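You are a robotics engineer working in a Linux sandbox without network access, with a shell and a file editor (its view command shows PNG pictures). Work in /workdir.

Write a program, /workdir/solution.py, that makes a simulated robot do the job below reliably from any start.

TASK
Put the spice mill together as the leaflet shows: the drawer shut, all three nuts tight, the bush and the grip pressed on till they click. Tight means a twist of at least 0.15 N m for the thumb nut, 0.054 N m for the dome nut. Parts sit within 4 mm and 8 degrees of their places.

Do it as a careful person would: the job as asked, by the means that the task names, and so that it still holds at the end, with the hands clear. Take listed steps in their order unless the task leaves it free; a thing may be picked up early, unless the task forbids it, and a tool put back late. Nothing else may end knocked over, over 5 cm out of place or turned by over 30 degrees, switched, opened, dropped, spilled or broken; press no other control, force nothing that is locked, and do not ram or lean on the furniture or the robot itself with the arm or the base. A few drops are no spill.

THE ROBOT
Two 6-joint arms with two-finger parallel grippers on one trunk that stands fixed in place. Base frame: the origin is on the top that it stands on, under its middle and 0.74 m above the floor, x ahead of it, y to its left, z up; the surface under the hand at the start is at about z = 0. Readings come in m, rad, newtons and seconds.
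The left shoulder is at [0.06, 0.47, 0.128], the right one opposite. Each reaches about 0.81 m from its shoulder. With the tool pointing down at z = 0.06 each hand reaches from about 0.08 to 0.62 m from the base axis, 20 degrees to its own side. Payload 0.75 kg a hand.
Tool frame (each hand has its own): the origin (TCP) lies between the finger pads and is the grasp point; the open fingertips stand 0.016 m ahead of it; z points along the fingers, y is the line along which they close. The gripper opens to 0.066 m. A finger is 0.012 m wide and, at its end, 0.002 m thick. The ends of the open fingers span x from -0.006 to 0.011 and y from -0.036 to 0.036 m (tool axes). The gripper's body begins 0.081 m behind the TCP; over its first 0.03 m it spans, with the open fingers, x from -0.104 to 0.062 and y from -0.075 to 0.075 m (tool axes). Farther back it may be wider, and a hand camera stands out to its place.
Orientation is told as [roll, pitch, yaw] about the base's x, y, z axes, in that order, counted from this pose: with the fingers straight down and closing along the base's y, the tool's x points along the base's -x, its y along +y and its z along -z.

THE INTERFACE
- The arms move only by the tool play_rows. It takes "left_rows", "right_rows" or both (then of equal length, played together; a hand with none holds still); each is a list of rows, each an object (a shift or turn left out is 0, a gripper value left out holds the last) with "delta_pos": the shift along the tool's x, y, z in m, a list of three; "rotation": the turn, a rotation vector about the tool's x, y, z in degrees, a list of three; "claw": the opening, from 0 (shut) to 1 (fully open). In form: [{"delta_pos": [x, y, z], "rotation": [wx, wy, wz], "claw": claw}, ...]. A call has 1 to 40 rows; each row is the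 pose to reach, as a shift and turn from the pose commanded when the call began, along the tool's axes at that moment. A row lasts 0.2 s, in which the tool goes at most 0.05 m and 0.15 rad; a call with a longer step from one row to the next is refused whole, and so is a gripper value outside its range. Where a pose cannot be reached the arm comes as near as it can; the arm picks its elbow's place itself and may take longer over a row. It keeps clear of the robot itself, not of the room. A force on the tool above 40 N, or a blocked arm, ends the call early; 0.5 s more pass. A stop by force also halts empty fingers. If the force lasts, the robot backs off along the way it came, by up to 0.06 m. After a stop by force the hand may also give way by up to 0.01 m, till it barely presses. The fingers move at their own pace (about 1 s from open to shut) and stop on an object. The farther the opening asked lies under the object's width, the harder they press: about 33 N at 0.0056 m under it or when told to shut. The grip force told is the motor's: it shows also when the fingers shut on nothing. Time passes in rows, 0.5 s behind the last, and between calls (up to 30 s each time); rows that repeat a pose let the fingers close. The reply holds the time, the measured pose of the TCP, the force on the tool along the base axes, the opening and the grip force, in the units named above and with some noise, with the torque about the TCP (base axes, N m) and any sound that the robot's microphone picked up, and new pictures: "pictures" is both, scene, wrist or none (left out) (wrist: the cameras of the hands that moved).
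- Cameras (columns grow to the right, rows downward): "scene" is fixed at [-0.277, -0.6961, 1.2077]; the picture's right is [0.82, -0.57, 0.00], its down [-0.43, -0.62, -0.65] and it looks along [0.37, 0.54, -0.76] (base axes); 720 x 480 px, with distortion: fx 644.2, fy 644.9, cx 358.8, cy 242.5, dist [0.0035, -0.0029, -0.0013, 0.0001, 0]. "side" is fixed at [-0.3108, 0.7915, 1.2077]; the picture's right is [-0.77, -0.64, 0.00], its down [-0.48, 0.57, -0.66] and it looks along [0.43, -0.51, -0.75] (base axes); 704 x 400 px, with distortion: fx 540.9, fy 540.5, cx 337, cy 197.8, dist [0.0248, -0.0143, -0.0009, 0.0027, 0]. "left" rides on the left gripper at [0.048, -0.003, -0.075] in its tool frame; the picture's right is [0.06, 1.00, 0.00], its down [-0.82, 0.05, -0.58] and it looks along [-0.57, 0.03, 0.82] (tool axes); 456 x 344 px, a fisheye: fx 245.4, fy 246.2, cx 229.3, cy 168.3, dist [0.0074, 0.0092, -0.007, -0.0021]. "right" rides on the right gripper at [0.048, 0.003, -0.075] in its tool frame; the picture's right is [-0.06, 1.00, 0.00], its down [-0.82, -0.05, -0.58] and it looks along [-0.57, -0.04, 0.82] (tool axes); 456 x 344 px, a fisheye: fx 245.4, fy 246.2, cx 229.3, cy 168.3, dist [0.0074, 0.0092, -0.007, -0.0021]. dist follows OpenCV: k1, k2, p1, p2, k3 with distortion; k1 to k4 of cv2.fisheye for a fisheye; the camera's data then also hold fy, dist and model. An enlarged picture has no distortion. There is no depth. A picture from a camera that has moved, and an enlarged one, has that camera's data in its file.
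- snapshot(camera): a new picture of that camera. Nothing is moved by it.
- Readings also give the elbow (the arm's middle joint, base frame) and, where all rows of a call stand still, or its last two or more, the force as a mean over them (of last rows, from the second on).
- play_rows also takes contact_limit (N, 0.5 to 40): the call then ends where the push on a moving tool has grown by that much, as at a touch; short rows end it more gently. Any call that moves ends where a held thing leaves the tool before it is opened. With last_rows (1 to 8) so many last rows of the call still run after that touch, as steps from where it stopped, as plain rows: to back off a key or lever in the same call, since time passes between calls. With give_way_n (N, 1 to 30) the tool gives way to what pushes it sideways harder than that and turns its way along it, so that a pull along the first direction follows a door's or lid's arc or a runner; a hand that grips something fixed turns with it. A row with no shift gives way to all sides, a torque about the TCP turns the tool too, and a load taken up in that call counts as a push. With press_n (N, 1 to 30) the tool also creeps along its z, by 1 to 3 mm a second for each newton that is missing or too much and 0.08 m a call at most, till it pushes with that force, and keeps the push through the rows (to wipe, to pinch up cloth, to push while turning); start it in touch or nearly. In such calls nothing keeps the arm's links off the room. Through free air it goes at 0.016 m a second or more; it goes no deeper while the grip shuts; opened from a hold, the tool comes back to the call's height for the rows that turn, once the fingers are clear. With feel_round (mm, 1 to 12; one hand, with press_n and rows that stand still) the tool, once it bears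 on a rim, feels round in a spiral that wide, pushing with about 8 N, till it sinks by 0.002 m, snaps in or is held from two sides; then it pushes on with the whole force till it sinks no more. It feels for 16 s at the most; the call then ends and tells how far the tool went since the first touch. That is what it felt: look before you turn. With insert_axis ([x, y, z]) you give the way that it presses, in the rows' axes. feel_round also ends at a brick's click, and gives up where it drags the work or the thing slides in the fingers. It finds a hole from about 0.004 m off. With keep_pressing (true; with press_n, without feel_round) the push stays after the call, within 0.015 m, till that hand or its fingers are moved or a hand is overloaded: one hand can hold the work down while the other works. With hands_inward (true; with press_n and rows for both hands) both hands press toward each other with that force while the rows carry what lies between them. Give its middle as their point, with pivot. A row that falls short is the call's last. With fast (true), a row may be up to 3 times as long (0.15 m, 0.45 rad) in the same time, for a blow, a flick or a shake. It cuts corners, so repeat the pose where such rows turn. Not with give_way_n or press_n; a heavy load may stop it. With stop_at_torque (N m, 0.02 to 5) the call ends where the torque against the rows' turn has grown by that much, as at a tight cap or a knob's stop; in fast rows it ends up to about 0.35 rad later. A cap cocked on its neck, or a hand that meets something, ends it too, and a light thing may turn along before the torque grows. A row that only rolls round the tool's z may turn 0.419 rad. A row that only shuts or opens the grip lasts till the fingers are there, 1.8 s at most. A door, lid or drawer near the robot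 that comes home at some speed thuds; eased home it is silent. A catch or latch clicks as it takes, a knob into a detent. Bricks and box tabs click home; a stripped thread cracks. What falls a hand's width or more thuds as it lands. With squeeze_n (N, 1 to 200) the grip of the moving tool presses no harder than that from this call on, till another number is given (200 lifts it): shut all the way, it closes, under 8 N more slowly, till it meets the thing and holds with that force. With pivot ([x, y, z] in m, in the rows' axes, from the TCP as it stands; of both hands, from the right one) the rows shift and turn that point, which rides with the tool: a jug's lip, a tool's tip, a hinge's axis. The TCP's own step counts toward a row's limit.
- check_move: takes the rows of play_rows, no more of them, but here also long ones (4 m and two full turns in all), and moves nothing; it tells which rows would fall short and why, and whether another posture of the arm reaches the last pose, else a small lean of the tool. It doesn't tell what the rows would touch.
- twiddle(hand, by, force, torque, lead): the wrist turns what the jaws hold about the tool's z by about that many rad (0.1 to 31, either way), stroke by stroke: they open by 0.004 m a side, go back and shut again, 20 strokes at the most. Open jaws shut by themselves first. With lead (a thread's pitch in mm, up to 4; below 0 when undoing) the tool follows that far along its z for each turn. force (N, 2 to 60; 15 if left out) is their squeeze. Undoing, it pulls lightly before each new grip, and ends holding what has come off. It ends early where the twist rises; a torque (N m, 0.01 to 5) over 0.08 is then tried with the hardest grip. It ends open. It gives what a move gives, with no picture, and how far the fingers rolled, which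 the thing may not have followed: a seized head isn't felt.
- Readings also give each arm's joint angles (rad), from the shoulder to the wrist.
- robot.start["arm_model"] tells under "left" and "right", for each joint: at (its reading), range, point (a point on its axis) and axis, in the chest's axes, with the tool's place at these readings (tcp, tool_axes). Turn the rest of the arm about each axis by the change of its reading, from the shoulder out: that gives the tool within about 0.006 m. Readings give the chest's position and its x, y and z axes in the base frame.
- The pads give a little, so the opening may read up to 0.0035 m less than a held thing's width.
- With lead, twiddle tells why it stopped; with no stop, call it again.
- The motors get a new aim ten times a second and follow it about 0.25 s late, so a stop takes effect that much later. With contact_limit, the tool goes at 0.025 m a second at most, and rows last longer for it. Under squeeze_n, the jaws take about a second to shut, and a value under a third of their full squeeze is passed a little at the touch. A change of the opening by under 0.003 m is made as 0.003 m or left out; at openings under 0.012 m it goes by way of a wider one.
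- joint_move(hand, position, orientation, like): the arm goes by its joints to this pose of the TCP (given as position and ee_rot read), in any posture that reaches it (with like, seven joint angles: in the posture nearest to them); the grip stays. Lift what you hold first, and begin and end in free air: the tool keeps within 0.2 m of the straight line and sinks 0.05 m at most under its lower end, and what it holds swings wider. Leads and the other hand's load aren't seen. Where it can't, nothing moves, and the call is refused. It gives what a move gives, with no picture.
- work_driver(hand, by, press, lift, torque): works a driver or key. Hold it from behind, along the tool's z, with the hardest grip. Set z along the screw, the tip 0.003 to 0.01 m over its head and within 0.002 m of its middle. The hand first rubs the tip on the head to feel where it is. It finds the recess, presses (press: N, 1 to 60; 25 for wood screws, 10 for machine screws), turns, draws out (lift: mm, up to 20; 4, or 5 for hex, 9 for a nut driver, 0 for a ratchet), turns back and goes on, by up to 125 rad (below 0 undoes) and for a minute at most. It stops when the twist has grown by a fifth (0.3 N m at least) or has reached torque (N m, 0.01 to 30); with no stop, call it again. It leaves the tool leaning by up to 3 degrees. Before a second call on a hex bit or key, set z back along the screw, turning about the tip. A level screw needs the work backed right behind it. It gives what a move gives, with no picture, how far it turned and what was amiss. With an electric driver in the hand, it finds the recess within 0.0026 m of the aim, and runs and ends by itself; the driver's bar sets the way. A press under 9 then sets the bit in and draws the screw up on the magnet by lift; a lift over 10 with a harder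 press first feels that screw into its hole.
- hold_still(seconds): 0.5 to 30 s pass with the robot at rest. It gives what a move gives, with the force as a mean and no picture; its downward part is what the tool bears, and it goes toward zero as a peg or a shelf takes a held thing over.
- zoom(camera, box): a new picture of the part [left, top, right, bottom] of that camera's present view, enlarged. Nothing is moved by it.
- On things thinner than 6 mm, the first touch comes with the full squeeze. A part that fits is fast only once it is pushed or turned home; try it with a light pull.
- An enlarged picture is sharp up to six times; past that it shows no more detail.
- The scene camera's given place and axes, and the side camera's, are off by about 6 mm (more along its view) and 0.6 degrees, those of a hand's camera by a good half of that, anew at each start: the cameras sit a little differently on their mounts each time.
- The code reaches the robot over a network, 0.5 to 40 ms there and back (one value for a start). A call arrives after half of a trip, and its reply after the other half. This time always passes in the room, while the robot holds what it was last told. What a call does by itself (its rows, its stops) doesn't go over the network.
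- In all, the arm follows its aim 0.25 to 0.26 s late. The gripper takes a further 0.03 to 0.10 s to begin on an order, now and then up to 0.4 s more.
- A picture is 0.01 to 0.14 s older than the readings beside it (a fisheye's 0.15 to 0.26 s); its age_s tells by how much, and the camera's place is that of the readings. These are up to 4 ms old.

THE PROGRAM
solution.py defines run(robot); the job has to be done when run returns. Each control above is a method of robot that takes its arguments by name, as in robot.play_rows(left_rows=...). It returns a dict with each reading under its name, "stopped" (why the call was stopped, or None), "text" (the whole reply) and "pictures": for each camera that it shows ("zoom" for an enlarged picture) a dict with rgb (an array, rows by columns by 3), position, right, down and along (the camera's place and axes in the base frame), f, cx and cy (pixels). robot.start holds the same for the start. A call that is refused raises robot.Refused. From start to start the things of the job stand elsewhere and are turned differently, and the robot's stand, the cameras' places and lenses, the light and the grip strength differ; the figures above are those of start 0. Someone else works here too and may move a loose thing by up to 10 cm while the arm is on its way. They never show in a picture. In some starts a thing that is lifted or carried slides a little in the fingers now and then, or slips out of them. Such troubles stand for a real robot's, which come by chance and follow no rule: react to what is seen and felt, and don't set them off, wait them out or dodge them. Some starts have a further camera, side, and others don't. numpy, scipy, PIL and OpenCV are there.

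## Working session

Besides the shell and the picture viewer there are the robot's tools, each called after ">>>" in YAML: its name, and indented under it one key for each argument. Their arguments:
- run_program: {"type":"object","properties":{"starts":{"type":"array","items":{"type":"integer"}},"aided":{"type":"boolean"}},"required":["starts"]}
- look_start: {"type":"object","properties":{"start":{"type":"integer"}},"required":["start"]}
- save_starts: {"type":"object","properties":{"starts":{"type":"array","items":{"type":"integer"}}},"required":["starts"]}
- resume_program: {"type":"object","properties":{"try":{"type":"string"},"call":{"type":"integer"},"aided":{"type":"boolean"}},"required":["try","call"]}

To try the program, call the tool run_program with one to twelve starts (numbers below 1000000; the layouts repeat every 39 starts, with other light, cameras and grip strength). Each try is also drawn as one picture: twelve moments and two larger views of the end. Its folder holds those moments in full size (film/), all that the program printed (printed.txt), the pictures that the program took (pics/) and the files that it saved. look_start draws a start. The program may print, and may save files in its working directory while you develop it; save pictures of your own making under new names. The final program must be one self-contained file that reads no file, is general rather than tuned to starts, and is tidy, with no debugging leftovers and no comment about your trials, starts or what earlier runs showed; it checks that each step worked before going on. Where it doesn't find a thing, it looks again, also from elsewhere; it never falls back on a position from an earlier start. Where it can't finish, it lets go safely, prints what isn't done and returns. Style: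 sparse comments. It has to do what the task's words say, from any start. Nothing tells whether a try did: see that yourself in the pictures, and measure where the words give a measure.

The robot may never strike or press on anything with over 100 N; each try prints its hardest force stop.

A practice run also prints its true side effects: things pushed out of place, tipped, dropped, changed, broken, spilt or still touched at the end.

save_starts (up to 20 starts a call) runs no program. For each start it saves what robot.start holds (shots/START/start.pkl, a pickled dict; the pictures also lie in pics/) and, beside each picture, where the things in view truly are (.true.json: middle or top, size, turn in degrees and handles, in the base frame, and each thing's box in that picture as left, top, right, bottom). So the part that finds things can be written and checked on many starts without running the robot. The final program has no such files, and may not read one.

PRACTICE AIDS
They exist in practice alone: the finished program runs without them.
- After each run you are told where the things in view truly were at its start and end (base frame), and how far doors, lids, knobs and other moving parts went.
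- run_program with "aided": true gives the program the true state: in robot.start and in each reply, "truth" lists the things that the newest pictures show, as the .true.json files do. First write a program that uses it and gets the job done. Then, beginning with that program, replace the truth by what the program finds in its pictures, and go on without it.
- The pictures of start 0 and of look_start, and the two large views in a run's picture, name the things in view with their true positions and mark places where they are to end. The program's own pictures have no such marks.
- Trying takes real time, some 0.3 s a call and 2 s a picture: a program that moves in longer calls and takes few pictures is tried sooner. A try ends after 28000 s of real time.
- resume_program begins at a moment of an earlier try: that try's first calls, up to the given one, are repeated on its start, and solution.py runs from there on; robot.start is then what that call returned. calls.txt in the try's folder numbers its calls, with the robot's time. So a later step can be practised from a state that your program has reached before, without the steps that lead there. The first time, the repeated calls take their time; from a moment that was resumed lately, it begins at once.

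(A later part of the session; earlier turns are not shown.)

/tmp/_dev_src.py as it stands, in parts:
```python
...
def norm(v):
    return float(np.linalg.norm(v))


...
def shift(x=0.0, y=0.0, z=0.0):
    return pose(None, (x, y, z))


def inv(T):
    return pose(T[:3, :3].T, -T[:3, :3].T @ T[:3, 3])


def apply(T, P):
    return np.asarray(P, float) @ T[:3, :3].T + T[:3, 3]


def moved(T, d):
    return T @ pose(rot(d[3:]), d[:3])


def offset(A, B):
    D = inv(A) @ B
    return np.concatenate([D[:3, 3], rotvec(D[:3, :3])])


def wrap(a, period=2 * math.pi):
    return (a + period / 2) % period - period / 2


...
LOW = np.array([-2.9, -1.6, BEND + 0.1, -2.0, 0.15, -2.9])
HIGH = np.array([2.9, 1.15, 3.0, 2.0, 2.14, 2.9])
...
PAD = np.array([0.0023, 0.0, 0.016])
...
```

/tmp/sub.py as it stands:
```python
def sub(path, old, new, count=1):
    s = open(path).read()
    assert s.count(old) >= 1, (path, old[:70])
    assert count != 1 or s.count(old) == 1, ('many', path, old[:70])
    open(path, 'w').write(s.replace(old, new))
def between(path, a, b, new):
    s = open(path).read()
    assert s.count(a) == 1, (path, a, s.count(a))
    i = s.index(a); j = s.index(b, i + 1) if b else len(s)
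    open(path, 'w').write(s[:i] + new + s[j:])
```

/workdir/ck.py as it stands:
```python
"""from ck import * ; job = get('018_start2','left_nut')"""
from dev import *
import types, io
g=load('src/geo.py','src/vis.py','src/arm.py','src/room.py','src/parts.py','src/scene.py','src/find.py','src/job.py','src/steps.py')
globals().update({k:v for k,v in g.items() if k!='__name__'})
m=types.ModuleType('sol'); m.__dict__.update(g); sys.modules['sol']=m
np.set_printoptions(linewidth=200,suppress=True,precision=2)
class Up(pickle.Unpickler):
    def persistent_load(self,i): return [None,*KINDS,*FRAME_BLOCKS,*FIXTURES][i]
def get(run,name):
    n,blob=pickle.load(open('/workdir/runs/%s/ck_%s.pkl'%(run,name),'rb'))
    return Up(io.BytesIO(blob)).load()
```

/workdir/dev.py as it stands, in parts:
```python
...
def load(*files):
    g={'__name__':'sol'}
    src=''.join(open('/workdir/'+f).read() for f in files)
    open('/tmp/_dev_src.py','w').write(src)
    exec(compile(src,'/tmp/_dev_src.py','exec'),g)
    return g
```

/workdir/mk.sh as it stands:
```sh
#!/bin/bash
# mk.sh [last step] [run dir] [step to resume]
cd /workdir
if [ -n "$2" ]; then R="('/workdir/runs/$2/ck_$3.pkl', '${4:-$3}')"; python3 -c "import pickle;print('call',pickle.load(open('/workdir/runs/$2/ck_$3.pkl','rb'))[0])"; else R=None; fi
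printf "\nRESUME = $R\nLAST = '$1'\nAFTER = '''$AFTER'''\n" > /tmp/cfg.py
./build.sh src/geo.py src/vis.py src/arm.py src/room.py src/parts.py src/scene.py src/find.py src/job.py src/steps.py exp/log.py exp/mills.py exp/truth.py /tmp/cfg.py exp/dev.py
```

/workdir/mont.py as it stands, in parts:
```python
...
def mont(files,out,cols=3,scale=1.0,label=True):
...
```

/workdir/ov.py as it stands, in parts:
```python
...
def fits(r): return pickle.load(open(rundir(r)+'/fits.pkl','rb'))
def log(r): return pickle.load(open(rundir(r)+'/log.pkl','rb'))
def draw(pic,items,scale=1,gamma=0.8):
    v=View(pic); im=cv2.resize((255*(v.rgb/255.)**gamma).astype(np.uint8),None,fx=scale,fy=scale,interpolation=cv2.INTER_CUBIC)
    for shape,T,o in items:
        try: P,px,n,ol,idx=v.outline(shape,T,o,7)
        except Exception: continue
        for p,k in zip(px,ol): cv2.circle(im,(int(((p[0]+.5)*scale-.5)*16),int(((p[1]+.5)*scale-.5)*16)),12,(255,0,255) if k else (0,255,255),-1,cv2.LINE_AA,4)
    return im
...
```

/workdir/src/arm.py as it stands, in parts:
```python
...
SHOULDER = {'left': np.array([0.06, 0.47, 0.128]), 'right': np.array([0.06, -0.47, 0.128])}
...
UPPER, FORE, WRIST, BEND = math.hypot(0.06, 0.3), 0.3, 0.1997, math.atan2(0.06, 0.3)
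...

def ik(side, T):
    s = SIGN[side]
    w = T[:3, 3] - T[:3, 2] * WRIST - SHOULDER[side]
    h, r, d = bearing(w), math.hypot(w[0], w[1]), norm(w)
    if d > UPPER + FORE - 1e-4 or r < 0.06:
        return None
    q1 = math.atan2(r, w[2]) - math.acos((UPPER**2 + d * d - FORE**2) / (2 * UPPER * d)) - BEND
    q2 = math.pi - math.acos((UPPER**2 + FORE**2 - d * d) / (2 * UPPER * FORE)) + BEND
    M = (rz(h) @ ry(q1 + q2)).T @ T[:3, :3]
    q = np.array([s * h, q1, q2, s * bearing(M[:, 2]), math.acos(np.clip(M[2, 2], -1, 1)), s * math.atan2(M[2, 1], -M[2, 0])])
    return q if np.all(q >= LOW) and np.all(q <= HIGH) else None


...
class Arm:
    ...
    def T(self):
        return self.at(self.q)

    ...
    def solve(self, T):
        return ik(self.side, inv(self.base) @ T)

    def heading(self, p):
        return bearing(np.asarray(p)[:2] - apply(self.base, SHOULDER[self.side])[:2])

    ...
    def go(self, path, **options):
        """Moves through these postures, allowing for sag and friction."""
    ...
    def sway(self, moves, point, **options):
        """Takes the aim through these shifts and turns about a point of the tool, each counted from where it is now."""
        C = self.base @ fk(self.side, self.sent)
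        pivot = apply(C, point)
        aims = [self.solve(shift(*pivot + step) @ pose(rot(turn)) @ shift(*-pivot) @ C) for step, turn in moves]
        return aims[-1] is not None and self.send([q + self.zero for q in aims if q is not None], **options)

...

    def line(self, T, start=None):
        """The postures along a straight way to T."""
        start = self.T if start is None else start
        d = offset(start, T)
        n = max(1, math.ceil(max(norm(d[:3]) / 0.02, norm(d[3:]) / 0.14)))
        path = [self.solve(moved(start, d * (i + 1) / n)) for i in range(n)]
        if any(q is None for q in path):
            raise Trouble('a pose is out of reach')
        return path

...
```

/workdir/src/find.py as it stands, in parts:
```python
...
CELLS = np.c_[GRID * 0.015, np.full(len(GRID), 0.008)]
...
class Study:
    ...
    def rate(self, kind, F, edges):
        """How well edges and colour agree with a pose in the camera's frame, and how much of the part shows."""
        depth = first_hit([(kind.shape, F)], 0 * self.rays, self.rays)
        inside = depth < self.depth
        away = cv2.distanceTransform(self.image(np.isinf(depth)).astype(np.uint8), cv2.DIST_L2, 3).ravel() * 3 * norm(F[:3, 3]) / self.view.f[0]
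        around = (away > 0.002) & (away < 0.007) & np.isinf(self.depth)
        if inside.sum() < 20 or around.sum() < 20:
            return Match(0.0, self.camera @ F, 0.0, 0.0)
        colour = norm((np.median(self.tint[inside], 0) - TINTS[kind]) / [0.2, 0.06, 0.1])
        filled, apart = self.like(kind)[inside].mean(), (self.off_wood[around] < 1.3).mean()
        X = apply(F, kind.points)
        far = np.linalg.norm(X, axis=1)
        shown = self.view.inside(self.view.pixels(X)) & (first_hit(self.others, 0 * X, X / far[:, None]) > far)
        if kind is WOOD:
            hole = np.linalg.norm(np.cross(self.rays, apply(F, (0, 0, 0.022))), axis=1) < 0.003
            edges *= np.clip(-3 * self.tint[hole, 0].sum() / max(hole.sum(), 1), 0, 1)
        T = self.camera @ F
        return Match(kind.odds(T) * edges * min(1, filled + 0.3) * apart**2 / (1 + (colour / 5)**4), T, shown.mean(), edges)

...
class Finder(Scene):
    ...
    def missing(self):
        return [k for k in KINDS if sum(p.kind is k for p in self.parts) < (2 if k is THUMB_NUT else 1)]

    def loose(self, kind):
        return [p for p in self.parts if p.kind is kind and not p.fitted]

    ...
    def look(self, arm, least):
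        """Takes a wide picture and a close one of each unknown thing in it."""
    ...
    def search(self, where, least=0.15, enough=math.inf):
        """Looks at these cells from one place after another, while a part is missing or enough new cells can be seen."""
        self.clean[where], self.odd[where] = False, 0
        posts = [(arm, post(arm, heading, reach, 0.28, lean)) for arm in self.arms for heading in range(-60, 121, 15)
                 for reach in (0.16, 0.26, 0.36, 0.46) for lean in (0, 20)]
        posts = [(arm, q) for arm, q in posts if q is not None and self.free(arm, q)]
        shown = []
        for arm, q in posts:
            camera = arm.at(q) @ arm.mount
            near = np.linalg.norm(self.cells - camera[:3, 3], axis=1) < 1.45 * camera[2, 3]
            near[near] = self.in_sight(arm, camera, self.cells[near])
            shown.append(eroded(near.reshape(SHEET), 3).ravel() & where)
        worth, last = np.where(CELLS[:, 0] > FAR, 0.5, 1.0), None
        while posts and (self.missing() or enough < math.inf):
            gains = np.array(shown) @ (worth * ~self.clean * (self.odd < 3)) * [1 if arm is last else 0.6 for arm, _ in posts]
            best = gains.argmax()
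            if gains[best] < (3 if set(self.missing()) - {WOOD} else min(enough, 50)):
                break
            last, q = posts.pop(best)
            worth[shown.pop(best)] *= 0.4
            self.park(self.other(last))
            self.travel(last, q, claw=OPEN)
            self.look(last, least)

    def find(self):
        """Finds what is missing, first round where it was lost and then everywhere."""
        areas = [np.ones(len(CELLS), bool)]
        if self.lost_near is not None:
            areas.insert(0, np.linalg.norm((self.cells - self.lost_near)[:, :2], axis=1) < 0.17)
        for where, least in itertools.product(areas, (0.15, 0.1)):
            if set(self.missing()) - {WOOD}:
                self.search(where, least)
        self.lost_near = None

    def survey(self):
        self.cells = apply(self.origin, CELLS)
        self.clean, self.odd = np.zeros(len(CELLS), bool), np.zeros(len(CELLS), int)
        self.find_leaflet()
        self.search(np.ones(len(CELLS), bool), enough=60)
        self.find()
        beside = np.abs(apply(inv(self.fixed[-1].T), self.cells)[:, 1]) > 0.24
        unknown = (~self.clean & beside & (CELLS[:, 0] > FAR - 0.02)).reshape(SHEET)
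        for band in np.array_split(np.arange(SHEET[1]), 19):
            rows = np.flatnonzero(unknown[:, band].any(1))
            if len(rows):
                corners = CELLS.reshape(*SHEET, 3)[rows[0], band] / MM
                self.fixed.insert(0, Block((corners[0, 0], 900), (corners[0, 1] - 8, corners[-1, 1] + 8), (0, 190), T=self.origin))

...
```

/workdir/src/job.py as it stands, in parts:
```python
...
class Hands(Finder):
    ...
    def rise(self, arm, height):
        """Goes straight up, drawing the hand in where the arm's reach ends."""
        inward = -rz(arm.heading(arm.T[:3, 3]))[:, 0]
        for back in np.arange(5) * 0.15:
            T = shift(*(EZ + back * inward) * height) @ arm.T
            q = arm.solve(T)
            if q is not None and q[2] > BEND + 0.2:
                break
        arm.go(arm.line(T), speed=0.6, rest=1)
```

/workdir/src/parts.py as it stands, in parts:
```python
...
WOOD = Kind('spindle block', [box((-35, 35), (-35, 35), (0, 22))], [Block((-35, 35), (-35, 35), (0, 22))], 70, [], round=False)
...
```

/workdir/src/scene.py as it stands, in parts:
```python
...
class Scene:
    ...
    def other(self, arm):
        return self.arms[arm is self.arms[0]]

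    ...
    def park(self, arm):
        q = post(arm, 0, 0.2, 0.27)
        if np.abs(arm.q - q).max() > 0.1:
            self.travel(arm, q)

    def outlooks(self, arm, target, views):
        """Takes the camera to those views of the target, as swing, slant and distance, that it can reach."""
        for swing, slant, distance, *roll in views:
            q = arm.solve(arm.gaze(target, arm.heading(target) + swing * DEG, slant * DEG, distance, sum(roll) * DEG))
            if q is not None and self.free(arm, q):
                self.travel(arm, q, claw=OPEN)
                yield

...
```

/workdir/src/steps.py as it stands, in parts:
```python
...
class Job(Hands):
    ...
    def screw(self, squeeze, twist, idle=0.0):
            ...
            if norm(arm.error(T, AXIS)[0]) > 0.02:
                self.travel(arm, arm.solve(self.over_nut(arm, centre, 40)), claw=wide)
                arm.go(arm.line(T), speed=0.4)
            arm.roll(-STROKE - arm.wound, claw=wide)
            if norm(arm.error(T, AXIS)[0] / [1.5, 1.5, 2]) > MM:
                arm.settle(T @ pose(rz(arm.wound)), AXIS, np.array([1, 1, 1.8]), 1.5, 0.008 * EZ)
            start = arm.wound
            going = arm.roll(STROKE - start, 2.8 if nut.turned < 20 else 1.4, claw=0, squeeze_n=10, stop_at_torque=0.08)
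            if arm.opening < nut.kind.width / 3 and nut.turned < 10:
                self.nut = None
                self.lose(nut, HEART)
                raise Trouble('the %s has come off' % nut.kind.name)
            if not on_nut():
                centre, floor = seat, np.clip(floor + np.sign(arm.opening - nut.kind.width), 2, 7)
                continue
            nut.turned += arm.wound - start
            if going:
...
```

```bash
cd /workdir && grep -A60 "== 2 " runs/042_start144/trace.txt | cut -c1-200
```

```text
171 == 2 drawer t 235.10
171   plan thumb nut 15.0s right relay 0.18 [-107.73   14.94] [-244.13  288.18] lean [15, 15]
174   sight thumb nut 0.46 0.48 [-0.09  1.29  0.06] 0.01
176   settle True 0 [0.72 0.52 0.  ] -> [ 0.72  0.52  0.   -0.02 -0.04  0.51]
182   settle True 5 [ 0.63 -0.69 -2.27] -> [-0.14  0.47  0.26  0.51 -0.26  0.07]
187   settle True 0 [-0.07  0.35 -1.27] -> [-0.07  0.35 -1.27  0.26 -0.09  0.05]
189   feed 2 left 1.73 [ 1.67 -0.03  0.73  0.06 -0.28 -0.03] F [ 0.1 -1.9  9.7]
194   TRUE thumb nut [-243.  288.    7.] -42.00 0 [0.0, 0.014] 
194        mine [-244.1   289.81    7.73]
194   plan drawer 0.1s right final 2.67 [-243.65   60.2 ] [-83.   0.] lean [5, 5]
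198   sight drawer 0.32 0.33 [-0.44 -0.94  0.59] 0.12
200   settle True 0 [-0.27  0.3   0.51] -> [-0.27  0.3   0.51  0.2  -0.11 -0.09]
203   settle True 2 [-0.04  0.55 -2.93] -> [ 0.05  0.28 -0.52  0.26 -0.19  0.23]
204 TROUBLE a pose is out of reach
211 FAILED Traceback (most recent call last):
  File "solution.py", line 2566, in run
    job.attempt(getattr(job, name))
    ~~~~~~~~~~~^^^^^^^^^^^^^^^^^^^^
  File "solution.py", line 2362, in attempt
    self.free_hands()
    ~~~~~~~~~~~~~~~^^
  File "solution.py", line 1914, in free_hands
    raise Unfinished('the %s cannot be laid down' % arm.held.kind.name)
sol.Unfinished: the drawer cannot be laid down
```

```bash
cd /workdir && cat > t85.py <<'EOF'
from ck import *
LOG=pickle.load(open('runs/042_start144/log.pkl','rb'))
for e in LOG:
    if e['tag']=='move' and 199<=e['n']<=211: print(e['n'],e['side'],apply(e['T'],PAD)*1000,'q',e['read']+e['zero'],'open %.1f'%(e['opening']*1000),e['f'])
print(LOW,HIGH)
EOF
OMP_NUM_THREADS=1 python3 t85.py; grep -n -E "blob.*(dome|block)|look" runs/042_start123/trace.txt | head -30 | cut -c1-140; sed -n '/== 14/,/== 16/p' runs/042_start128/trace.txt | cut -c1-150
```

```text
199 right [-247.73   82.98   66.21] q [ 1.5   0.15  1.89 -0.02  1.19  2.89] open 31.7 [ 0.  -0.6 -0.6]
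200 right [-247.69   80.57   40.44] q [ 1.5   0.18  1.94 -0.02  1.11  2.89] open 31.7 [-0.5  0.4  1.5]
201 right [-247.91   80.33   13.88] q [ 1.5   0.23  1.97 -0.02  1.03  2.9 ] open 31.7 [-0.2  1.7  1.8]
202 right [-248.09   80.43   13.28] q [ 1.5   0.23  1.97 -0.02  1.03  2.9 ] open 31.7 [-0.2  0.9  1. ]
203 right [-248.01   80.6    11.47] q [ 1.5   0.24  1.97 -0.02  1.02  2.9 ] open 31.7 [ 0.2 -0.8  1.4]
204 right [-248.27   81.28   10.91] q [ 1.5   0.24  1.97 -0.02  1.02  2.9 ] open 18.9 [0.4 0.6 3.7]
205 left [-74.27 663.42 252.72] q [ 0.01 -0.52  1.92 -0.01  1.74  0.01] open 66.0 [0.6 0.1 0. ]
206 left [-74.27 663.42 252.72] q [ 0.01 -0.52  1.92 -0.01  1.74  0.01] open 66.0 [ 0.4 -0.2 -0.3]
207 left [-73.79 663.37 261.43] q [ 0.01 -0.51  1.89 -0.    1.77  0.  ] open 66.0 [-1.7  0.2 -2.5]
208 right [-248.08   80.4    10.98] q [ 1.5   0.24  1.97 -0.02  1.02  2.9 ] open 18.9 [0.1 0.4 2.9]
209 right [-248.08   80.63   10.89] q [ 1.5   0.24  1.97 -0.02  1.02  2.9 ] open 18.9 [0.3 2.4 3.6]
210 right [-248.08   80.63   10.8 ] q [ 1.5   0.24  1.97 -0.02  1.02  2.9 ] open 18.9 [0.2 2.7 4.2]
211 right [-248.08   80.63   10.8 ] q [ 1.5   0.24  1.97 -0.02  1.02  2.9 ] open 18.9 [0.9 1.2 3.8]
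[-2.9  -1.6   0.3  -2.    0.15 -2.9 ] [2.9  1.15 3.   2.   2.14 2.9 ]
10:89   blob [ -74.38 -127.56] spindle block [ -63.55 -141.4    11.  ]
15:97   look right ['spi', 'rin', 'hop', 'bri', 'col', 'dom']
27:123   look left ['col', 'dom']
38:146   look left ['dom']
47:166   look right ['dom']
51:175   look right ['dom']
54:182   look right ['dom']
60:196   look left ['dom']
64:205   look left ['dom']
68:214   look left ['dom']
71:221   look left ['dom']
77:234   look left ['dom']
78:238   look right ['dom']
83:249   look right ['dom']
85:254   look right ['dom']
88:261   look right ['dom']
91:269   look left ['dom']
98:284   look left ['dom']
107:304   look right ['dom']
113:318   look left ['dom']
122:337   look left ['dom']
130:355   look right ['dom']
136:368   look right ['dom']
139:375   look right ['dom']
143:385   look left ['dom']
149:398   look left ['dom']
152:405   look left ['dom']
155:412   look left ['dom']
161:425   look left ['dom']
162:429   look right ['dom']
746 == 14 crank t 1033.50
746   plan crank 0.4s right relay 8.89 [-178.97 -341.02] [-271.28 -119.65] lean [40, 40]
750   sight crank 0.28 0.32 [-0.11 -0.46  0.17] 0.03
754   settle True 2 [ 2.19 -0.24  0.91] -> [ 0.88  0.55 -0.22 -0.09 -0.53 -0.15]
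756   settle True 1 [-1.08 -0.24 -3.62] -> [-0.02  0.4  -0.54 -0.47 -0.42 -0.51]
763   settle True 2 [1.76 2.48 1.85] -> [-0.23  0.48  0.98  0.86 -0.07  0.16]
764   feed 1 left 1.96 [-0.61  0.58  0.96 -0.31 -0.22  0.12] F [-0.7 -1.9  6.4]
769   TRUE mill crank [-243. -146.   12.] -45.00 0 [0.0, 0.024] 
769        mine [-243.55 -146.35   13.11]
769   plan crank 0.1s left final 1.19 [-271.3 -118.8] [0. 0.] lean [20, 20]
774   sight crank 0.37 0.37 [ 0.33 -0.57  0.33] 0.09
777   settle True 1 [ 0.54 -1.93 -3.99] -> [ 0.09 -0.22  0.83 -0.21 -0.2  -0.02]
782 TROUBLE the fingers missed the crank
788   plan crank 0.1s left final 3.19 [-271.1  -119.53] [0. 0.] lean [20, 20]
792   sight crank 0.38 0.38 [0.08 0.03 0.27] 0.17
799 TROUBLE the fingers missed the crank
805   plan crank 0.1s right final 4.41 [-271.01 -119.51] [0. 0.] lean [20, 20]
810   sight crank 0.40 0.40 [ 0.09  0.47 -0.  ] 0.16
813   settle True 1 [1.   1.47 1.74] -> [-0.18  1.19  1.34  0.53 -0.18 -0.18]
822   settle True 8 [ 0.34 -1.04 -4.1 ] -> [-0.86  0.04  0.24  0.51 -0.48 -0.11]
827   hold? 0.37 0.38 [ 0.14  0.01 -0.33  0.08  0.24  0.04]
827   hold 0.37 open 22.60 [ 0.39 -0.15 -0.04 -0.07  0.07 -0.57]
829   tip 0.21 [  0.08   0.06 193.  ] 29 [29.0]
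829   enter [  0.08   0.06 193.  ]
832   settle True 1 [-1.01  0.53  2.64] -> [-0.26 -0.01  0.33  0.26 -0.06  0.23]
834   feed 2 left -0.96 [  1.03  -0.06 -15.96   0.34  -0.38   0.11] F [ 3.5  6.3 -0.2]
837   feed 3 left 0.49 [ 0.4  -0.65  0.49  0.11  0.08  0.21] F [2.5 4.  1.9]
842   TRUE mill crank [-34. -20. 180.] -150.00 8 [0.161, 0.199] 
842        mine [-34.46 -19.26 183.43]
842 == 15 dome_nut t 1151.70
842   plan dome nut 10.6s right final 6.15 [ -51.74 -218.83] [0. 0.] lean [9, 9]
846   sight dome nut 0.23 0.28 [0.2  1.04 0.04] 0.01
850   settle True 2 [0.68 1.56 1.79] -> [-0.03  0.91 -0.33  0.47 -0.37 -0.15]
856   settle True 5 [-0.9  -1.36 -3.86] -> [ 0.57 -0.49  0.44  0.4  -0.53 -0.7 ]
861   hold? 0.27 0.39 [ 0.45  0.01 -0.87  0.05  0.24 -0.01]
861   hold 0.39 open 20.70 [-0.66  0.11  1.   -0.1   0.53  0.  ]
863   tip 0.24 [  0.93   0.78 193.  ] 30 [30.0]
871   settle True 5 [ 1.92 -0.64  1.57] -> [-0.03  0.63 -2.7   0.88  1.44  0.36]
881   settle True 7 [-0.37  0.53  2.79] -> [-0.16 -0.49  1.15  0.28 -0.6  -0.3 ]
884   feed 3 left 8.41 [-0.88  0.6   8.41  0.13 -0.29  0.35] F [4.3 6.9 4.7]
887   feed 2 left 8.36 [-1.39  0.58  8.36 -0.34 -0.58  0.4 ] F [3.4 4.7 7.5]
889   feed 1 left 8.28 [-0.84  0.66  8.28 -0.72 -0.76  0.49] F [3.1 4.5 9.7]
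890   SLACK 7.50 21.50 [  1.99  -2.61 206.15]
890   roll True 2.49 M 0.00 F [-0.2 -0.5  0.4] tip [  1.06  -0.18 190.37] 21.50
890   caught 7.49
891   SLACK 7.90 21.50 [  1.99  -2.48 206.07]
896   settle True 4 [-0.28  0.97  4.23] -> [-0.45  0.02  0.91  0.34 -0.78  0.37]
897   roll True 2.49 M 0.01 F [3.6 5.8 3.2] tip [  1.73   0.85 188.48] 20.70
904   settle True 6 [ 0.3  -0.54  3.23] -> [-0.06 -0.17  1.63  0.68 -1.11 -0.2 ]
905   roll True 2.49 M 0.03 F [ 1.2  0.5 -1.3] tip [  1.32  -0.81 195.88] 20.70
908   settle True 2 [  0.02   0.12 -10.29] -> [ 0.12  0.25  1.75  0.7  -1.2  -0.56]
909   roll True 2.49 M 0.00 F [-3.2 -3.9 -5.4] tip [  1.17  -1.92 198.36] 20.70
911   roll True 2.49 M 0.02 F [ 2.8  4.  -1. ] tip [  1.39  -0.69 192.06] 20.70
919   settle True 7 [ 0.21  0.35 -5.61] -> [ 0.23  1.3  -0.13 -0.18 -0.68 -0.24]
920 STOP play_rows stopped in row 14 (right hand): the held thing left the tool; the commanded pose is now the measured one
921   roll False 2.50 M -0.01 F [-2.5 -4.2 -3.4] tip [  0.2   -3.42 208.29] 0.00
926   roll True 2.49 M -0.02 F [-3.7 -6.  -3.9] tip [  0.6   -0.16 184.95] 21.50
931   settle True 4 [-1.74 -1.72  8.07] -> [-0.53 -0.35  0.77  0.75 -0.66  0.21]
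932   roll True 2.49 M -0.03 F [5.6 7.3 5.2] tip [  0.57   0.08 190.22] 20.70
938   settle True 5 [ 1.04  1.02 -7.53] -> [ 0.65 -0.17  0.62  0.91 -0.82 -0.58]
939 STOP play_rows stopped in row 22 (right hand): the held thing left the tool; the commanded pose is now the measured one
940   roll False 1.49 M -0.02 F [ 1.5  2.6 -0.1] tip [ -9.1    4.94 197.34] 0.00
944   settle True 3 [  9.27  -2.29 -20.46] -> [ 0.22  0.36  1.06  0.45 -0.45 -0.27]
945 STOP play_rows stopped in row 5 (right hand): the torque grew by the amount asked; the commanded pose is now the measured one
946   roll False -2.25 M -0.01 F [-2.5 -4.7 -4. ] tip [ -0.29  -0.56 187.03] 21.50
953   settle True 6 [ 0.21  1.12 -1.16] -> [ 0.37  0.16  2.54  1.16 -0.65  0.34]
954 STOP play_rows stopped in row 11 (right hand): the torque grew by the amount asked; the commanded pose is now the measured one
955   roll False 0.39 M 0.06 F [-0.7  0.2 -1.8] tip [  0.36   0.04 192.89] 20.70
955   tight after 4.86 stopped in row 11 (right hand): the torque grew by the amount asked; the commanded pose is now the measured one
960   settle True 4 [ 0.47  1.19 -8.26] -> [ 0.36  0.43  0.61  1.19 -0.53 -0.16]
961 STOP play_rows stopped in row 5 (right hand): the torque grew by the amount asked; the commanded pose is now the measured one
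962   roll False -2.25 M 0.04 F [-1.5 -5.4 -5.9] tip [ -1.96  -0.65 194.86] 21.50
973   settle True 10 [ 2.41  1.4  -4.03] -> [-0.44  0.1   2.58  1.13 -0.8  -0.02]
974 STOP play_rows stopped in row 21 (right hand): the torque grew by the amount asked; the commanded pose is now the measured one
975   roll False 0.82 M 0.04 F [-3.8 -5.  -5.4] tip [  1.     0.17 188.47] 20.70
975   tight after 5.03 stopped in row 21 (right hand): the torque grew by the amount asked; the commanded pose is now the measured one
977 STOP play_rows stopped in row 5 (right hand): the torque grew by the amount asked; the commanded pose is now the measured one
978   roll False -2.19 M -0.02 F [3.1 5.  3. ] tip [  2.01   0.41 187.07] 21.10
983   settle True 4 [-0.97  0.29 -6.02] -> [-0.05  0.63  1.91  1.21 -0.59  0.35]
984 STOP play_rows stopped in row 9 (right hand): the torque grew by the amount asked; the commanded pose is now the measured one
985   roll False 0.32 M 0.04 F [-1.2 -1.2 -4.9] tip [  0.88   0.64 186.7 ] 20.70
985   tight after 5.13 stopped in row 9 (right hand): the torque grew by the amount asked; the commanded pose is now the measured one
989   roll True 0.04 M 0.03 F [0.5 2.5 0. ] tip [  1.36  -0.24 191.59] 20.70
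994   TRUE dome nut [  1.   0. 193.] 128.00 0 [0.184, 0.203] 
994 == 16 grip t 1423.80
```

```bash
cd /workdir && cat cr.py ov.py | head -60; grep -B6 -A1 "missed the" runs/042_start1{20,37,22,23}/trace.txt | cut -c6-170
```

```text
"""cr.py run:n,n  [half mm] : crops round the fitted thing, plain and with overlay"""
from ov import *
half=float(os.environ.get('H',22)); ims=[]; ims2=[]
for spec in sys.argv[1:]:
    r,ns=spec.split(':'); F=fits(r)
    for n in map(int,ns.split(',')):
        f=[f for k,f in F.items() if k[0]==n][-1]; v=View(f[0]); T=f[2]
        P=v.outline(f[1],T,())[1]; c=(P.min(0)+P.max(0))/2 if os.environ.get('M') else v.pixels(T[None,:3,3])[0]
        sc=150/(half*v.f[0]/T[2,3]/1000)
        for out,items in ((ims,[]),(ims2,[f[1:4]])):
            out.append(cv2.getRectSubPix(draw(f[0],items,sc),(300,300),tuple((c+.5)*sc)))
        cv2.putText(ims[-1],'%d %.2f'%(n,f[4]),(4,16),0,0.5,(255,0,0),1)
mont(ims+ims2,'v/a.png',len(ims),1,False)
"""ov.py run n1 n2 ... : overlays of logged fits (no n: list)"""
from dev import *
import types
from mont import mont
g=load('src/geo.py','src/vis.py','src/arm.py','src/room.py','src/parts.py','src/scene.py','src/find.py','src/job.py','src/steps.py')
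globals().update({k:v for k,v in g.items() if k!='__name__'})
m=types.ModuleType('sol'); m.__dict__.update(g); sys.modules['sol']=m
np.set_printoptions(linewidth=200,suppress=True,precision=2)
_vi=View.__init__
def _vinit(self,pic): _vi(self,pic); self.pic=pic
View.__init__=_vinit
def rundir(r): return sorted(glob.glob('/workdir/runs/'+r+'*'),key=len)[0] if not os.path.exists('/workdir/runs/'+r) else '/workdir/runs/'+r
def fits(r): return pickle.load(open(rundir(r)+'/fits.pkl','rb'))
def log(r): return pickle.load(open(rundir(r)+'/log.pkl','rb'))
def draw(pic,items,scale=1,gamma=0.8):
    v=View(pic); im=cv2.resize((255*(v.rgb/255.)**gamma).astype(np.uint8),None,fx=scale,fy=scale,interpolation=cv2.INTER_CUBIC)
    for shape,T,o in items:
        try: P,px,n,ol,idx=v.outline(shape,T,o,7)
        except Exception: continue
        for p,k in zip(px,ol): cv2.circle(im,(int(((p[0]+.5)*scale-.5)*16),int(((p[1]+.5)*scale-.5)*16)),12,(255,0,255) if k else (0,255,255),-1,cv2.LINE_AA,4)
    return im
def show(spec,scale=1):
    r,ns=spec.split(':'); F=fits(r); out=[]
    for n in map(int,ns.split(',')):
        fs=[f for k,f in F.items() if k[0]==n]
        im=draw(fs[0][0],[f[1:4] for f in fs],scale); cv2.putText(im,'%s:%d %s'%(r[-7:],n,' '.join('%.2f'%f[4] for f in fs)),(4,16),0,0.5,(255,0,0),1); out.append(im)
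    return out
if __name__=='__main__':
    if ':' not in sys.argv[1]: print([(k[0],round(float(f[4]),2)) for k,f in fits(sys.argv[1]).items()])
    else:
        sc=float(os.environ.get('S',0.8)); ims=[i for s in sys.argv[1:] for i in show(s,sc)]
        mont(ims,'v/a.png',int(os.environ.get('C',4)),1,False)
042_start120/trace.txt-143   look right []
042_start120/trace.txt-143 == 2 drawer t 203.40
042_start120/trace.txt-143   plan collar 13.3s left relay 0.02 [-116.85   38.99] [-245.51   87.81] lean [10, 10]
042_start120/trace.txt-147   sight collar 0.30 0.31 [-0.25 -2.62  0.07] 0.02
042_start120/trace.txt-149   settle True 0 [-0.02  0.3  -0.93] -> [-0.02  0.3  -0.93  0.02 -0.23 -0.05]
042_start120/trace.txt-154   settle True 4 [ 0.43 -0.66 -0.4 ] -> [ 0.14  0.14  0.14 -0.43 -0.39 -0.04]
042_start120/trace.txt:158 TROUBLE the fingers missed the collar
042_start120/trace.txt-164   plan collar 18.7s right relay 0.03 [-117.11   36.37] [-245.51   87.81] lean [10, 10]

042_start137/trace.txt-186 MISPLACED grip 0.01
042_start137/trace.txt-186 == 2 drawer t 243.30
042_start137/trace.txt-186   plan collar 17.4s left relay 0.03 [-146.82    2.51] [ 89.75 294.66] lean [10, 10]
042_start137/trace.txt-189   sight collar 0.30 0.32 [ 1.15 -0.11  0.06] 0.01
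042_start137/trace.txt-191   settle True 0 [-0.76 -0.81  0.3 ] -> [-0.76 -0.81  0.3  -0.22 -0.04  0.28]
042_start137/trace.txt-195   settle True 3 [-0.28 -1.23 -0.74] -> [ 0.24  0.27 -0.08 -0.44 -0.21  0.29]
042_start137/trace.txt:199 TROUBLE the fingers missed the collar
042_start137/trace.txt-205   plan collar 14.7s left relay 0.05 [-145.67    2.39] [ 89.75 294.66] lean [10, 10]

042_start122/trace.txt-542   TRUE thumb nut [-164. -111.    7.] 79.00 0 [0.0, 0.014] 
042_start122/trace.txt-542        mine [-163.86 -110.79    7.4 ]
042_start122/trace.txt-542   plan thumb nut 1.7s left final 0.01 [-163.85 -110.82] [ 0. 62.] lean [0, 0]
042_start122/trace.txt-547   sight thumb nut 0.44 0.48 [ 0.16 -0.53 -0.  ] 0.01
042_start122/trace.txt-551   settle True 2 [ 3.67 -3.92  0.47] -> [ 0.14  0.38  2.74 -1.07 -0.32  0.13]
042_start122/trace.txt-568   settle True 16 [-0.78  3.54 -5.66] -> [-0.63 -0.04 -1.82 -0.26 -0.07 -0.02]
042_start122/trace.txt:572 TROUBLE the fingers missed the thumb nut
042_start122/trace.txt-578   plan thumb nut 1.7s left final 0.01 [-163.69 -111.36] [ 0. 62.] lean [0, 0]

042_start123/trace.txt-1271        mine [ -1.49   0.25 110.42]
042_start123/trace.txt-1271 == 7 bridge t 1634.60
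042_start123/trace.txt-1271   plan bridge 0.1s left final 1.47 [-71.76 488.28] [0. 0.] lean [20, 20]
042_start123/trace.txt-1275   sight bridge 0.21 0.22 [-1.74 -1.82  0.21] 0.04
042_start123/trace.txt-1280   settle True 3 [ 0.9  -1.1   1.76] -> [-0.71  1.47  0.13 -0.38 -0.76  0.02]
042_start123/trace.txt-1289   settle True 8 [-4.15  1.34 -3.5 ] -> [-0.79  0.8  -0.05 -0.26 -0.44 -0.08]
042_start123/trace.txt:1293 TROUBLE the fingers missed the bridge
042_start123/trace.txt-1299   plan bridge 0.2s left final 3.50 [-73.5  486.46] [0. 0.] lean [20, 20]
```

```bash
cd /workdir && cat > t86.py <<'EOF'
from ck import *
for run,a,b in (('042_start120',153,157),('042_start137',194,198),('042_start122',567,571),('042_start123',1288,1292),('042_start128',777,781),('042_start128',792,798)):
    LOG=pickle.load(open('runs/%s/log.pkl'%run,'rb'))
    for e in LOG:
        if e['tag']=='move' and a<=e['n']<=b: print(run[-3:],e['n'],e['side'],apply(e['T'],PAD)*1000,'q',e['read']+e['zero'],'open %.1f'%(e['opening']*1000),e['f'],(e['stopped'] or '')[:90])
    print()
EOF
OMP_NUM_THREADS=1 python3 t86.py; python3 ov.py 042_start123 | cut -c1-900
```

```text
120 153 left [-117.11   36.56    1.82] q [ 1.23  0.43  1.71  0.01  0.84 -0.05] open 51.0 [-0.5  1.9  1.8] 
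120 154 left [-117.07   35.72    2.32] q [ 1.23  0.43  1.71  0.01  0.84 -0.05] open 51.0 [0.  0.4 0.3] 
120 155 left [-115.69   35.81    1.9 ] q [ 1.23  0.43  1.71  0.    0.84 -0.04] open 0.0 [ 0.4 -0.2  1.3] 
120 156 left [-116.28   35.01    1.93] q [ 1.23  0.43  1.71  0.01  0.83 -0.04] open 50.5 [-0.2  0.7  0.7] 
120 157 left [-116.25   35.34   14.31] q [ 1.23  0.41  1.7  -0.    0.86 -0.04] open 50.5 [-0.1 -0.7 -2.2] 

137 194 left [-145.68    2.93    1.62] q [ 1.19  0.09  2.24 -0.02  0.65  0.11] open 51.1 [-0.7  1.4  2.1] 
137 195 left [-145.67    1.64    2.52] q [ 1.19  0.09  2.23 -0.02  0.66  0.11] open 51.1 [0.1 0.3 1.2] 
137 196 left [-146.03    0.62    2.32] q [ 1.19  0.09  2.23 -0.03  0.65  0.13] open 0.0 [0.5 0.6 1. ] 
137 197 left [-146.83    0.82    1.4 ] q [ 1.19  0.09  2.23 -0.03  0.65  0.12] open 51.1 [ 0.6 -0.6  0.4] 
137 198 left [-146.65    1.45   13.86] q [ 1.19  0.06  2.22 -0.02  0.68  0.12] open 51.1 [ 0.5 -0.6 -2. ] 

122 567 left [-166.21 -109.36    0.83] q [ 1.46  0.76  1.12 -0.    1.28  1.46] open 38.6 [ 0.6 -3.8  0.3] 
122 568 left [-165.36 -111.33    6.32] q [ 1.46  0.76  1.1  -0.    1.29  1.46] open 38.6 [-0.5  2.7 -0.1] 
122 569 left [-165.46 -111.89    7.93] q [ 1.46  0.76  1.09 -0.    1.3   1.46] open 0.0 [-1.6  6.6  0.6] 
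122 570 left [-165.15 -113.77    7.24] q [ 1.46  0.76  1.09 -0.    1.29  1.46] open 38.0 [-0.9  0.5 -0.1] 
122 571 left [-165.76 -109.73   17.91] q [ 1.46  0.74  1.09 -0.    1.32  1.46] open 38.0 [-0.1 -1.1 -2.3] 

123 1288 left [-57.85 466.57   1.71] q [ 0.24  0.    2.41 -0.27  1.03  2.6 ] open 27.2 [-2.7  2.6 10. ] 
123 1289 left [-58.24 465.27   3.56] q [ 0.24 -0.01  2.41 -0.26  1.03  2.61] open 27.2 [-0.2  0.4  1.9] 
123 1290 left [-56.79 464.81   2.76] q [ 0.24 -0.01  2.41 -0.26  1.03  2.6 ] open 0.0 [-1.1  0.6  1.3] 
123 1291 left [-56.93 465.1    2.47] q [ 0.24 -0.    2.41 -0.26  1.03  2.6 ] open 26.8 [-0.3  0.9  1.8] 
123 1292 left [-58.62 466.21  15.64] q [ 0.24 -0.05  2.4  -0.26  1.08  2.58] open 27.2 [-1.2 -0.4 -2.2] 

128 777 left [-270.49 -120.01   31.13] q [ 1.67  0.77  1.02 -0.29  1.14  0.97] open 35.1 [-0.6  1.   1.4] 
128 779 left [-270.48 -120.09   30.83] q [ 1.67  0.77  1.02 -0.29  1.14  0.97] open 35.1 [-0.1  1.3 -1.3] out of reach
128 780 left [-270.48 -120.1    31.03] q [ 1.67  0.77  1.02 -0.29  1.14  0.97] open 35.1 [ 0.3  1.6 -1.4] 
128 781 left [-269.74 -119.79   31.4 ] q [ 1.67  0.77  1.02 -0.29  1.14  0.97] open 35.1 [-0.9 -2.4 -1.8] 

128 793 left [-270.46 -117.49   56.05] q [ 1.67  0.75  0.98 -0.28  1.21  0.95] open 35.1 [1.2 4.3 0.2] 
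128 795 left [-270.31 -117.64   46.87] q [ 1.67  0.75  1.01 -0.29  1.17  0.97] open 35.1 [ 1.4 -2.4 -1. ] out of reach
128 796 left [-270.31 -117.64   46.97] q [ 1.67  0.75  1.01 -0.29  1.17  0.97] open 35.1 [-0.6 -2.2 -0.3] 
128 798 left [-270.89 -119.65   40.23] q [ 1.67  0.76  1.02 -0.29  1.15  0.97] open 35.1 [-0.5 -2.8 -0.2] out of reach

[(5, 0.58), (8, 0.68), (11, 0.37), (15, 0.64), (17, 0.36), (20, 0.61), (22, 0.42), (25, 0.7), (27, 0.27), (30, 0.33), (33, 0.37), (36, 0.39), (40, 0.64), (42, 0.42), (45, 0.65), (47, 0.28), (50, 0.6), (52, 0.46), (55, 0.36), (58, 0.41), (61, 0.41), (75, 0.08), (75, 0.04), (75, 0.05), (75, 0.03), (75, 0.0), (75, 0.44), (75, 0.1), (75, 0.15), (75, 0.05), (75, 0.05), (77, 0.02), (77, 0.06), (77, 0.03), (77, 0.02), (77, 0.0), (77, 0.51), (77, 0.05), (77, 0.07), (77, 0.05), (77, 0.02), (79, 0.37), (79, 0.08), (79, 0.09), (79, 0.04), (79, 0.08), (79, 0.08), (79, 0.12), (79, 0.05), (79, 0.11), (79, 0.16), (79, 0.08), (81, 0.02), (81, 0.29), (81, 0.08), (81, 0.14), (81, 0.1), (81, 0.13), (81, 0.05), (81, 0.36), (81, 0.13), (81, 0.12), (81, 0.07), (83, 0.06), (83, 0.03), (83, 0.41), (83, 0.04), (83, 0.05), (83, 0.02), (83, 0.07), (83, 0.02), (85, 0.03), (85, 0.03), (85, 0.03), (85, 0.45), (85, 0.
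```

```bash
cd /workdir && cat > t87.py <<'EOF'
from ov import *
import re
# all WOOD identifications in recent batches: score of the match
for d in sorted(glob.glob('runs/042_start*')+glob.glob('runs/038_start*')):
    run=d[5:]
    ls=[l for l in open(d+'/trace.txt') if 'blob' in l and 'spindle block' in l]
    if not ls: print(run,'none'); continue
    F=fits(run); job=None
    for l in ls[:2]:
        n=int(l.split()[0])
        f=[f for k,f in F.items() if k[0]==n and len(f[1])==1 and type(f[1][0]).__name__=='Hull']
        print(run,l.strip()[-40:],['%.2f'%x[4] for x in f])
EOF
OMP_NUM_THREADS=1 python3 t87.py; python3 - <<'EOF'
import sys; sys.path.insert(0,'/workdir')
from ov import *
F=fits('042_start123')
fs=[f for k,f in F.items() if k[0]==89]
print([(len(f[1]),type(f[1][0]).__name__,round(f[4],2)) for f in fs])
w=[f for f in fs if len(f[1])==1 and type(f[1][0]).__name__=='Hull'][0]
mont([draw(w[0],[],1),draw(w[0],[w[1:4]],1)],'v/a.png',2,1,False)
EOF
```

```text
038_start111 56] spindle block [110.47 200.13  11.01] ['0.39']
038_start116 93] spindle block [112.31 199.36  11.08] ['0.36']
038_start54 81] spindle block [110.78 199.13  10.85] ['0.37']
038_start56 38] spindle block [111.95 199.33  11.05] ['0.39']
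038_start62 46] spindle block [112.38 198.28  10.89] ['0.29']
038_start62 43] spindle block [ 75.04 245.68  11.  ] ['0.23']
038_start65 41] spindle block [112.16 200.67  11.16] ['0.29']
038_start67 52] spindle block [111.46 200.67  11.03] ['0.34']
038_start68 87] spindle block [110.23 198.84  10.98] ['0.29']
038_start69 24] spindle block [110.93 199.33  10.94] ['0.40']
038_start70 47] spindle block [108.5  198.85  11.03] ['0.30']
038_start71 7 ] spindle block [111.18 200.14  11.08] ['0.29']
038_start92 66] spindle block [112.37 200.81  10.97] ['0.37']
042_start119 51] spindle block [110.95 198.87  11.44] ['0.48']
042_start120 66] spindle block [111.67 199.02  11.07] ['0.24']
042_start122 91] spindle block [111.25 199.73  11.02] ['0.39']
042_start123  spindle block [ -63.55 -141.4    11.  ] ['0.16']
042_start125 11] spindle block [112.91 199.35  11.17] ['0.34']
042_start128 69] spindle block [110.96 199.75  11.09] ['0.34']
042_start129 22] spindle block [109.41 199.68  10.73] ['0.38']
042_start130 65] spindle block [111.02 200.33  10.87] ['0.30']
042_start136 41] spindle block [108.9  202.94  11.02] ['0.30']
042_start137 23] spindle block [110.13 199.88  10.92] ['0.43']
042_start139 76] spindle block [112.32 198.    11.01] ['0.26']
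042_start144 8 ] spindle block [111.11 199.93  10.89] ['0.26']
[(1, 'Lathe', np.float64(0.05)), (1, 'Lathe', np.float64(0.03)), (1, 'Lathe', np.float64(0.08)), (1, 'Lathe', np.float64(0.14)), (1, 'Lathe', np.float64(0.04)), (1, 'Lathe', np.float64(0.27)), (1, 'Hull', np.float64(0.16))]
```

View /workdir/v/a.png

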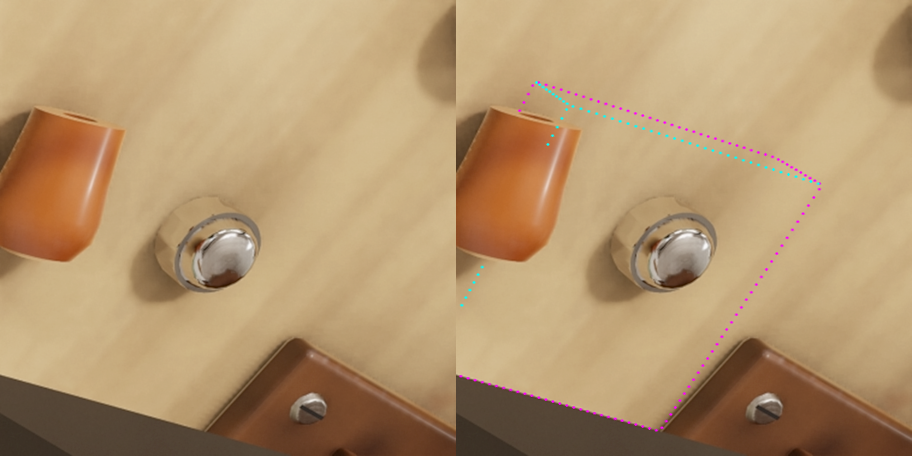

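```bash
cd /workdir && cat > /tmp/e2.py <<'EOF'
exec(open('/tmp/sub.py').read())
sub('src/arm.py', "def ik(side, T):", "def ik(side, T, bounded=True):")
sub('src/arm.py', "    return q if np.all(q >= LOW) and np.all(q <= HIGH) else None", "    return None if bounded and (np.any(q < LOW) or np.any(q > HIGH)) else q")
sub('src/arm.py', '''    def heading(self, p):''', '''    def approach(self, T, slack=0.1):
        """The posture for a pose close by, cut back to the joints' limits if it passes them by no more than slack."""
        q = ik(self.side, inv(self.base) @ T, False)
        if q is None:
            return None
        q = self.q + wrap(q - self.q)
        return np.clip(q, LOW, HIGH) if np.all(q > LOW - slack) and np.all(q < HIGH + slack) else None

    def heading(self, p):''')
sub('src/arm.py', "aims = [self.solve(shift(*pivot + step)", "aims = [self.approach(shift(*pivot + step)")
between('src/arm.py', '    def line(self, T, start=None):', '        if any(q is None for q in path):', '''    def line(self, T, slack=0.1):
        """The postures along a straight way to T."""
        d = offset(self.T, T)
        n = max(1, math.ceil(max(norm(d[:3]) / 0.02, norm(d[3:]) / 0.14)))
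        path = [self.approach(moved(self.T, d * (i + 1) / n), slack) for i in range(n)]
''')
sub('src/job.py', '''            q = arm.solve(T)
            if q is not None and q[2] > BEND + 0.2:
                break
        arm.go(arm.line(T), speed=0.6, rest=1)''', '''            q = arm.approach(T)
            if q is not None and q[2] > BEND + 0.2:
                break
        arm.go(arm.line(T, 0.6), speed=0.6, rest=1)''')
sub('src/steps.py', "if arm.opening < nut.kind.width / 3 and nut.turned < 10:", "if arm.opening < nut.kind.width / 3 and nut.turned < 10 and 'left the tool' not in (arm.stopped or ''):")
sub('src/find.py', "edges *= np.clip(-3 * self.tint[hole, 0].sum() / max(hole.sum(), 1), 0, 1)", "edges *= (edges > 0.2) * np.clip(-3 * self.tint[hole, 0].sum() / max(hole.sum(), 1), 0, 1)")
sub('src/find.py', '''    def loose(self, kind):''', '''    def lacking(self):
        return any(kind is not WOOD for kind in self.missing())

    def loose(self, kind):''')
sub('src/find.py', "(3 if set(self.missing()) - {WOOD} else min(enough, 50))", "(3 if self.lacking() else min(enough, 50))")
between('src/find.py', '    def find(self):', '    def survey(self):', '''    def review(self):
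        """Names the loose things anew from close by, as a missing part may have been taken for one of them."""
        for part in [p for p in self.parts if not p.fitted and not p.aloft]:
            arm = min(self.arms, key=lambda arm: norm(apply(arm.base, SHOULDER[arm.side]) - part.middle))
            if self.lacking() and part in self.parts:
                self.park(self.other(arm))
                for _ in itertools.islice(self.outlooks(arm, part.middle, ((0, 25, 0.24), (25, 25, 0.26), (-25, 25, 0.26), (0, 40, 0.3))), 1):
                    self.parts.remove(part)
                    self.look(arm, 0.15)

    def find(self):
        """Finds what is missing, first round where it was lost and then everywhere."""
        if self.lost_near is not None:
            for least in (0.15, 0.1):
                if self.lacking():
                    self.search(np.linalg.norm((self.cells - self.lost_near)[:, :2], axis=1) < 0.17, least)
        self.lost_near = None
        for least in (0.15, 0.1):
            self.review()
            if self.lacking():
                self.search(np.ones(len(CELLS), bool), least)

''')
EOF
python3 /tmp/e2.py && grep -n "\.line(.*,.*start\|line([^()]*, " src/*.py exp/dev.py | head; grep -n "== 1 \|== 2 " runs/042_start123/trace.txt; sed -n '/look right \[.dom.\]/,$p' runs/042_start123/trace.txt | head -5
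```

```text
src/arm.py:237:    def line(self, T, slack=0.1):
src/job.py:398:        arm.go(arm.line(T, 0.6), speed=0.6, rest=1)
src/vis.py:165:    def outline(self, shape, T, others=(), spacing=5, only=False):
src/vis.py:230:    P, px, n, ol, _ = view.outline(shape, T, others, max(7, 1.5 * scale))
src/vis.py:243:        P, px, n, ol, idx = view.outline(shape, T, others, only=only)
2:62 == 1 survey t 83.30
266:659 == 2 drawer t 862.30
166   look right ['dom']
171   blob [139.9  -39.62]
173   blob [ 85.4  -79.34]
175   blob [86.31 -8.87]
175   look right ['dom']
```

```bash
cd /workdir && AFTER="
job.survey()
d=job.loose(DOME_NUT)[0]
job.parts=[p for p in job.parts if p.kind is not WOOD and p is not d]+[Part(WOOD, shift(-0.0635,-0.1414))]
say('FORGED', [k.name for k in job.missing()])
job.find()
say('AFTER', [k.name for k in job.missing()], [(p.kind.name, (p.middle*1000).round()) for p in job.parts])
" ./mk.sh x 042_start123 1 19; python3 -m py_compile solution.py
```

```text
call 62
```

>>> resume_program:
  try: "042_start123"
  call: 62
  aided: true

```text
start 123: the program ran to its end; ended at 388 s after 222 calls; force stops 0; side effects: none; picture: runs/043_start123/film.png
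truly, at the start (base frame, m): mill drawer middle [0.172, 0.019, 0.021], turned 135.0 degrees; grinding spindle middle [0.303, 0.516, 0.016], turned -54.0 degrees; grinding ring middle [0.426, 0.396, 0.01], turned -21.0 degrees; brass hopper middle [0.121, 0.226, 0.018], turned -175.0 degrees; mill bridge middle [0.263, 0.486, 0.006], turned -55.0 degrees; spacer middle [0.107, -0.089, 0.006], turned 23.0 degrees; notched collar middle [0.471, -0.01, 0.005], turned -162.0 degrees; mill crank middle [0.206, -0.277, 0.012], turned 177.0 degrees; thumb nut middle [0.456, -0.107, 0.007], turned 0.0 degrees; thumb nut middle [0.182, -0.101, 0.007], turned 30.0 degrees; nylon bush middle [0.158, -0.193, 0.009], turned 3.0 degrees; dome nut middle [0.259, -0.127, 0.01], turned -26.0 degrees; crank grip middle [0.265, -0.178, 0.013], turned -164.0 degrees; spindle block middle [0.445, 0.2, 0.011], turned -90.0 degrees; leaflet middle [0.667, 0.103, 0.133], turned -102.0 degrees
truly, at the end (base frame, m): mill drawer middle [0.172, 0.019, 0.021], turned 135.0 degrees; grinding spindle middle [0.303, 0.516, 0.016], turned -54.0 degrees; grinding ring middle [0.426, 0.396, 0.01], turned -21.0 degrees; brass hopper middle [0.121, 0.226, 0.018], turned -175.0 degrees; mill bridge middle [0.263, 0.486, 0.006], turned -55.0 degrees; spacer middle [0.107, -0.089, 0.006], turned 23.0 degrees; notched collar middle [0.471, -0.01, 0.005], turned -162.0 degrees; mill crank middle [0.206, -0.277, 0.012], turned 177.0 degrees; thumb nut middle [0.456, -0.107, 0.007], turned 0.0 degrees; thumb nut middle [0.182, -0.101, 0.007], turned 30.0 degrees; nylon bush middle [0.158, -0.193, 0.009], turned 3.0 degrees; dome nut middle [0.259, -0.127, 0.01], turned -26.0 degrees; crank grip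 middle [0.265, -0.178, 0.013], turned -164.0 degrees; spindle block middle [0.445, 0.2, 0.011], turned -90.0 degrees
```

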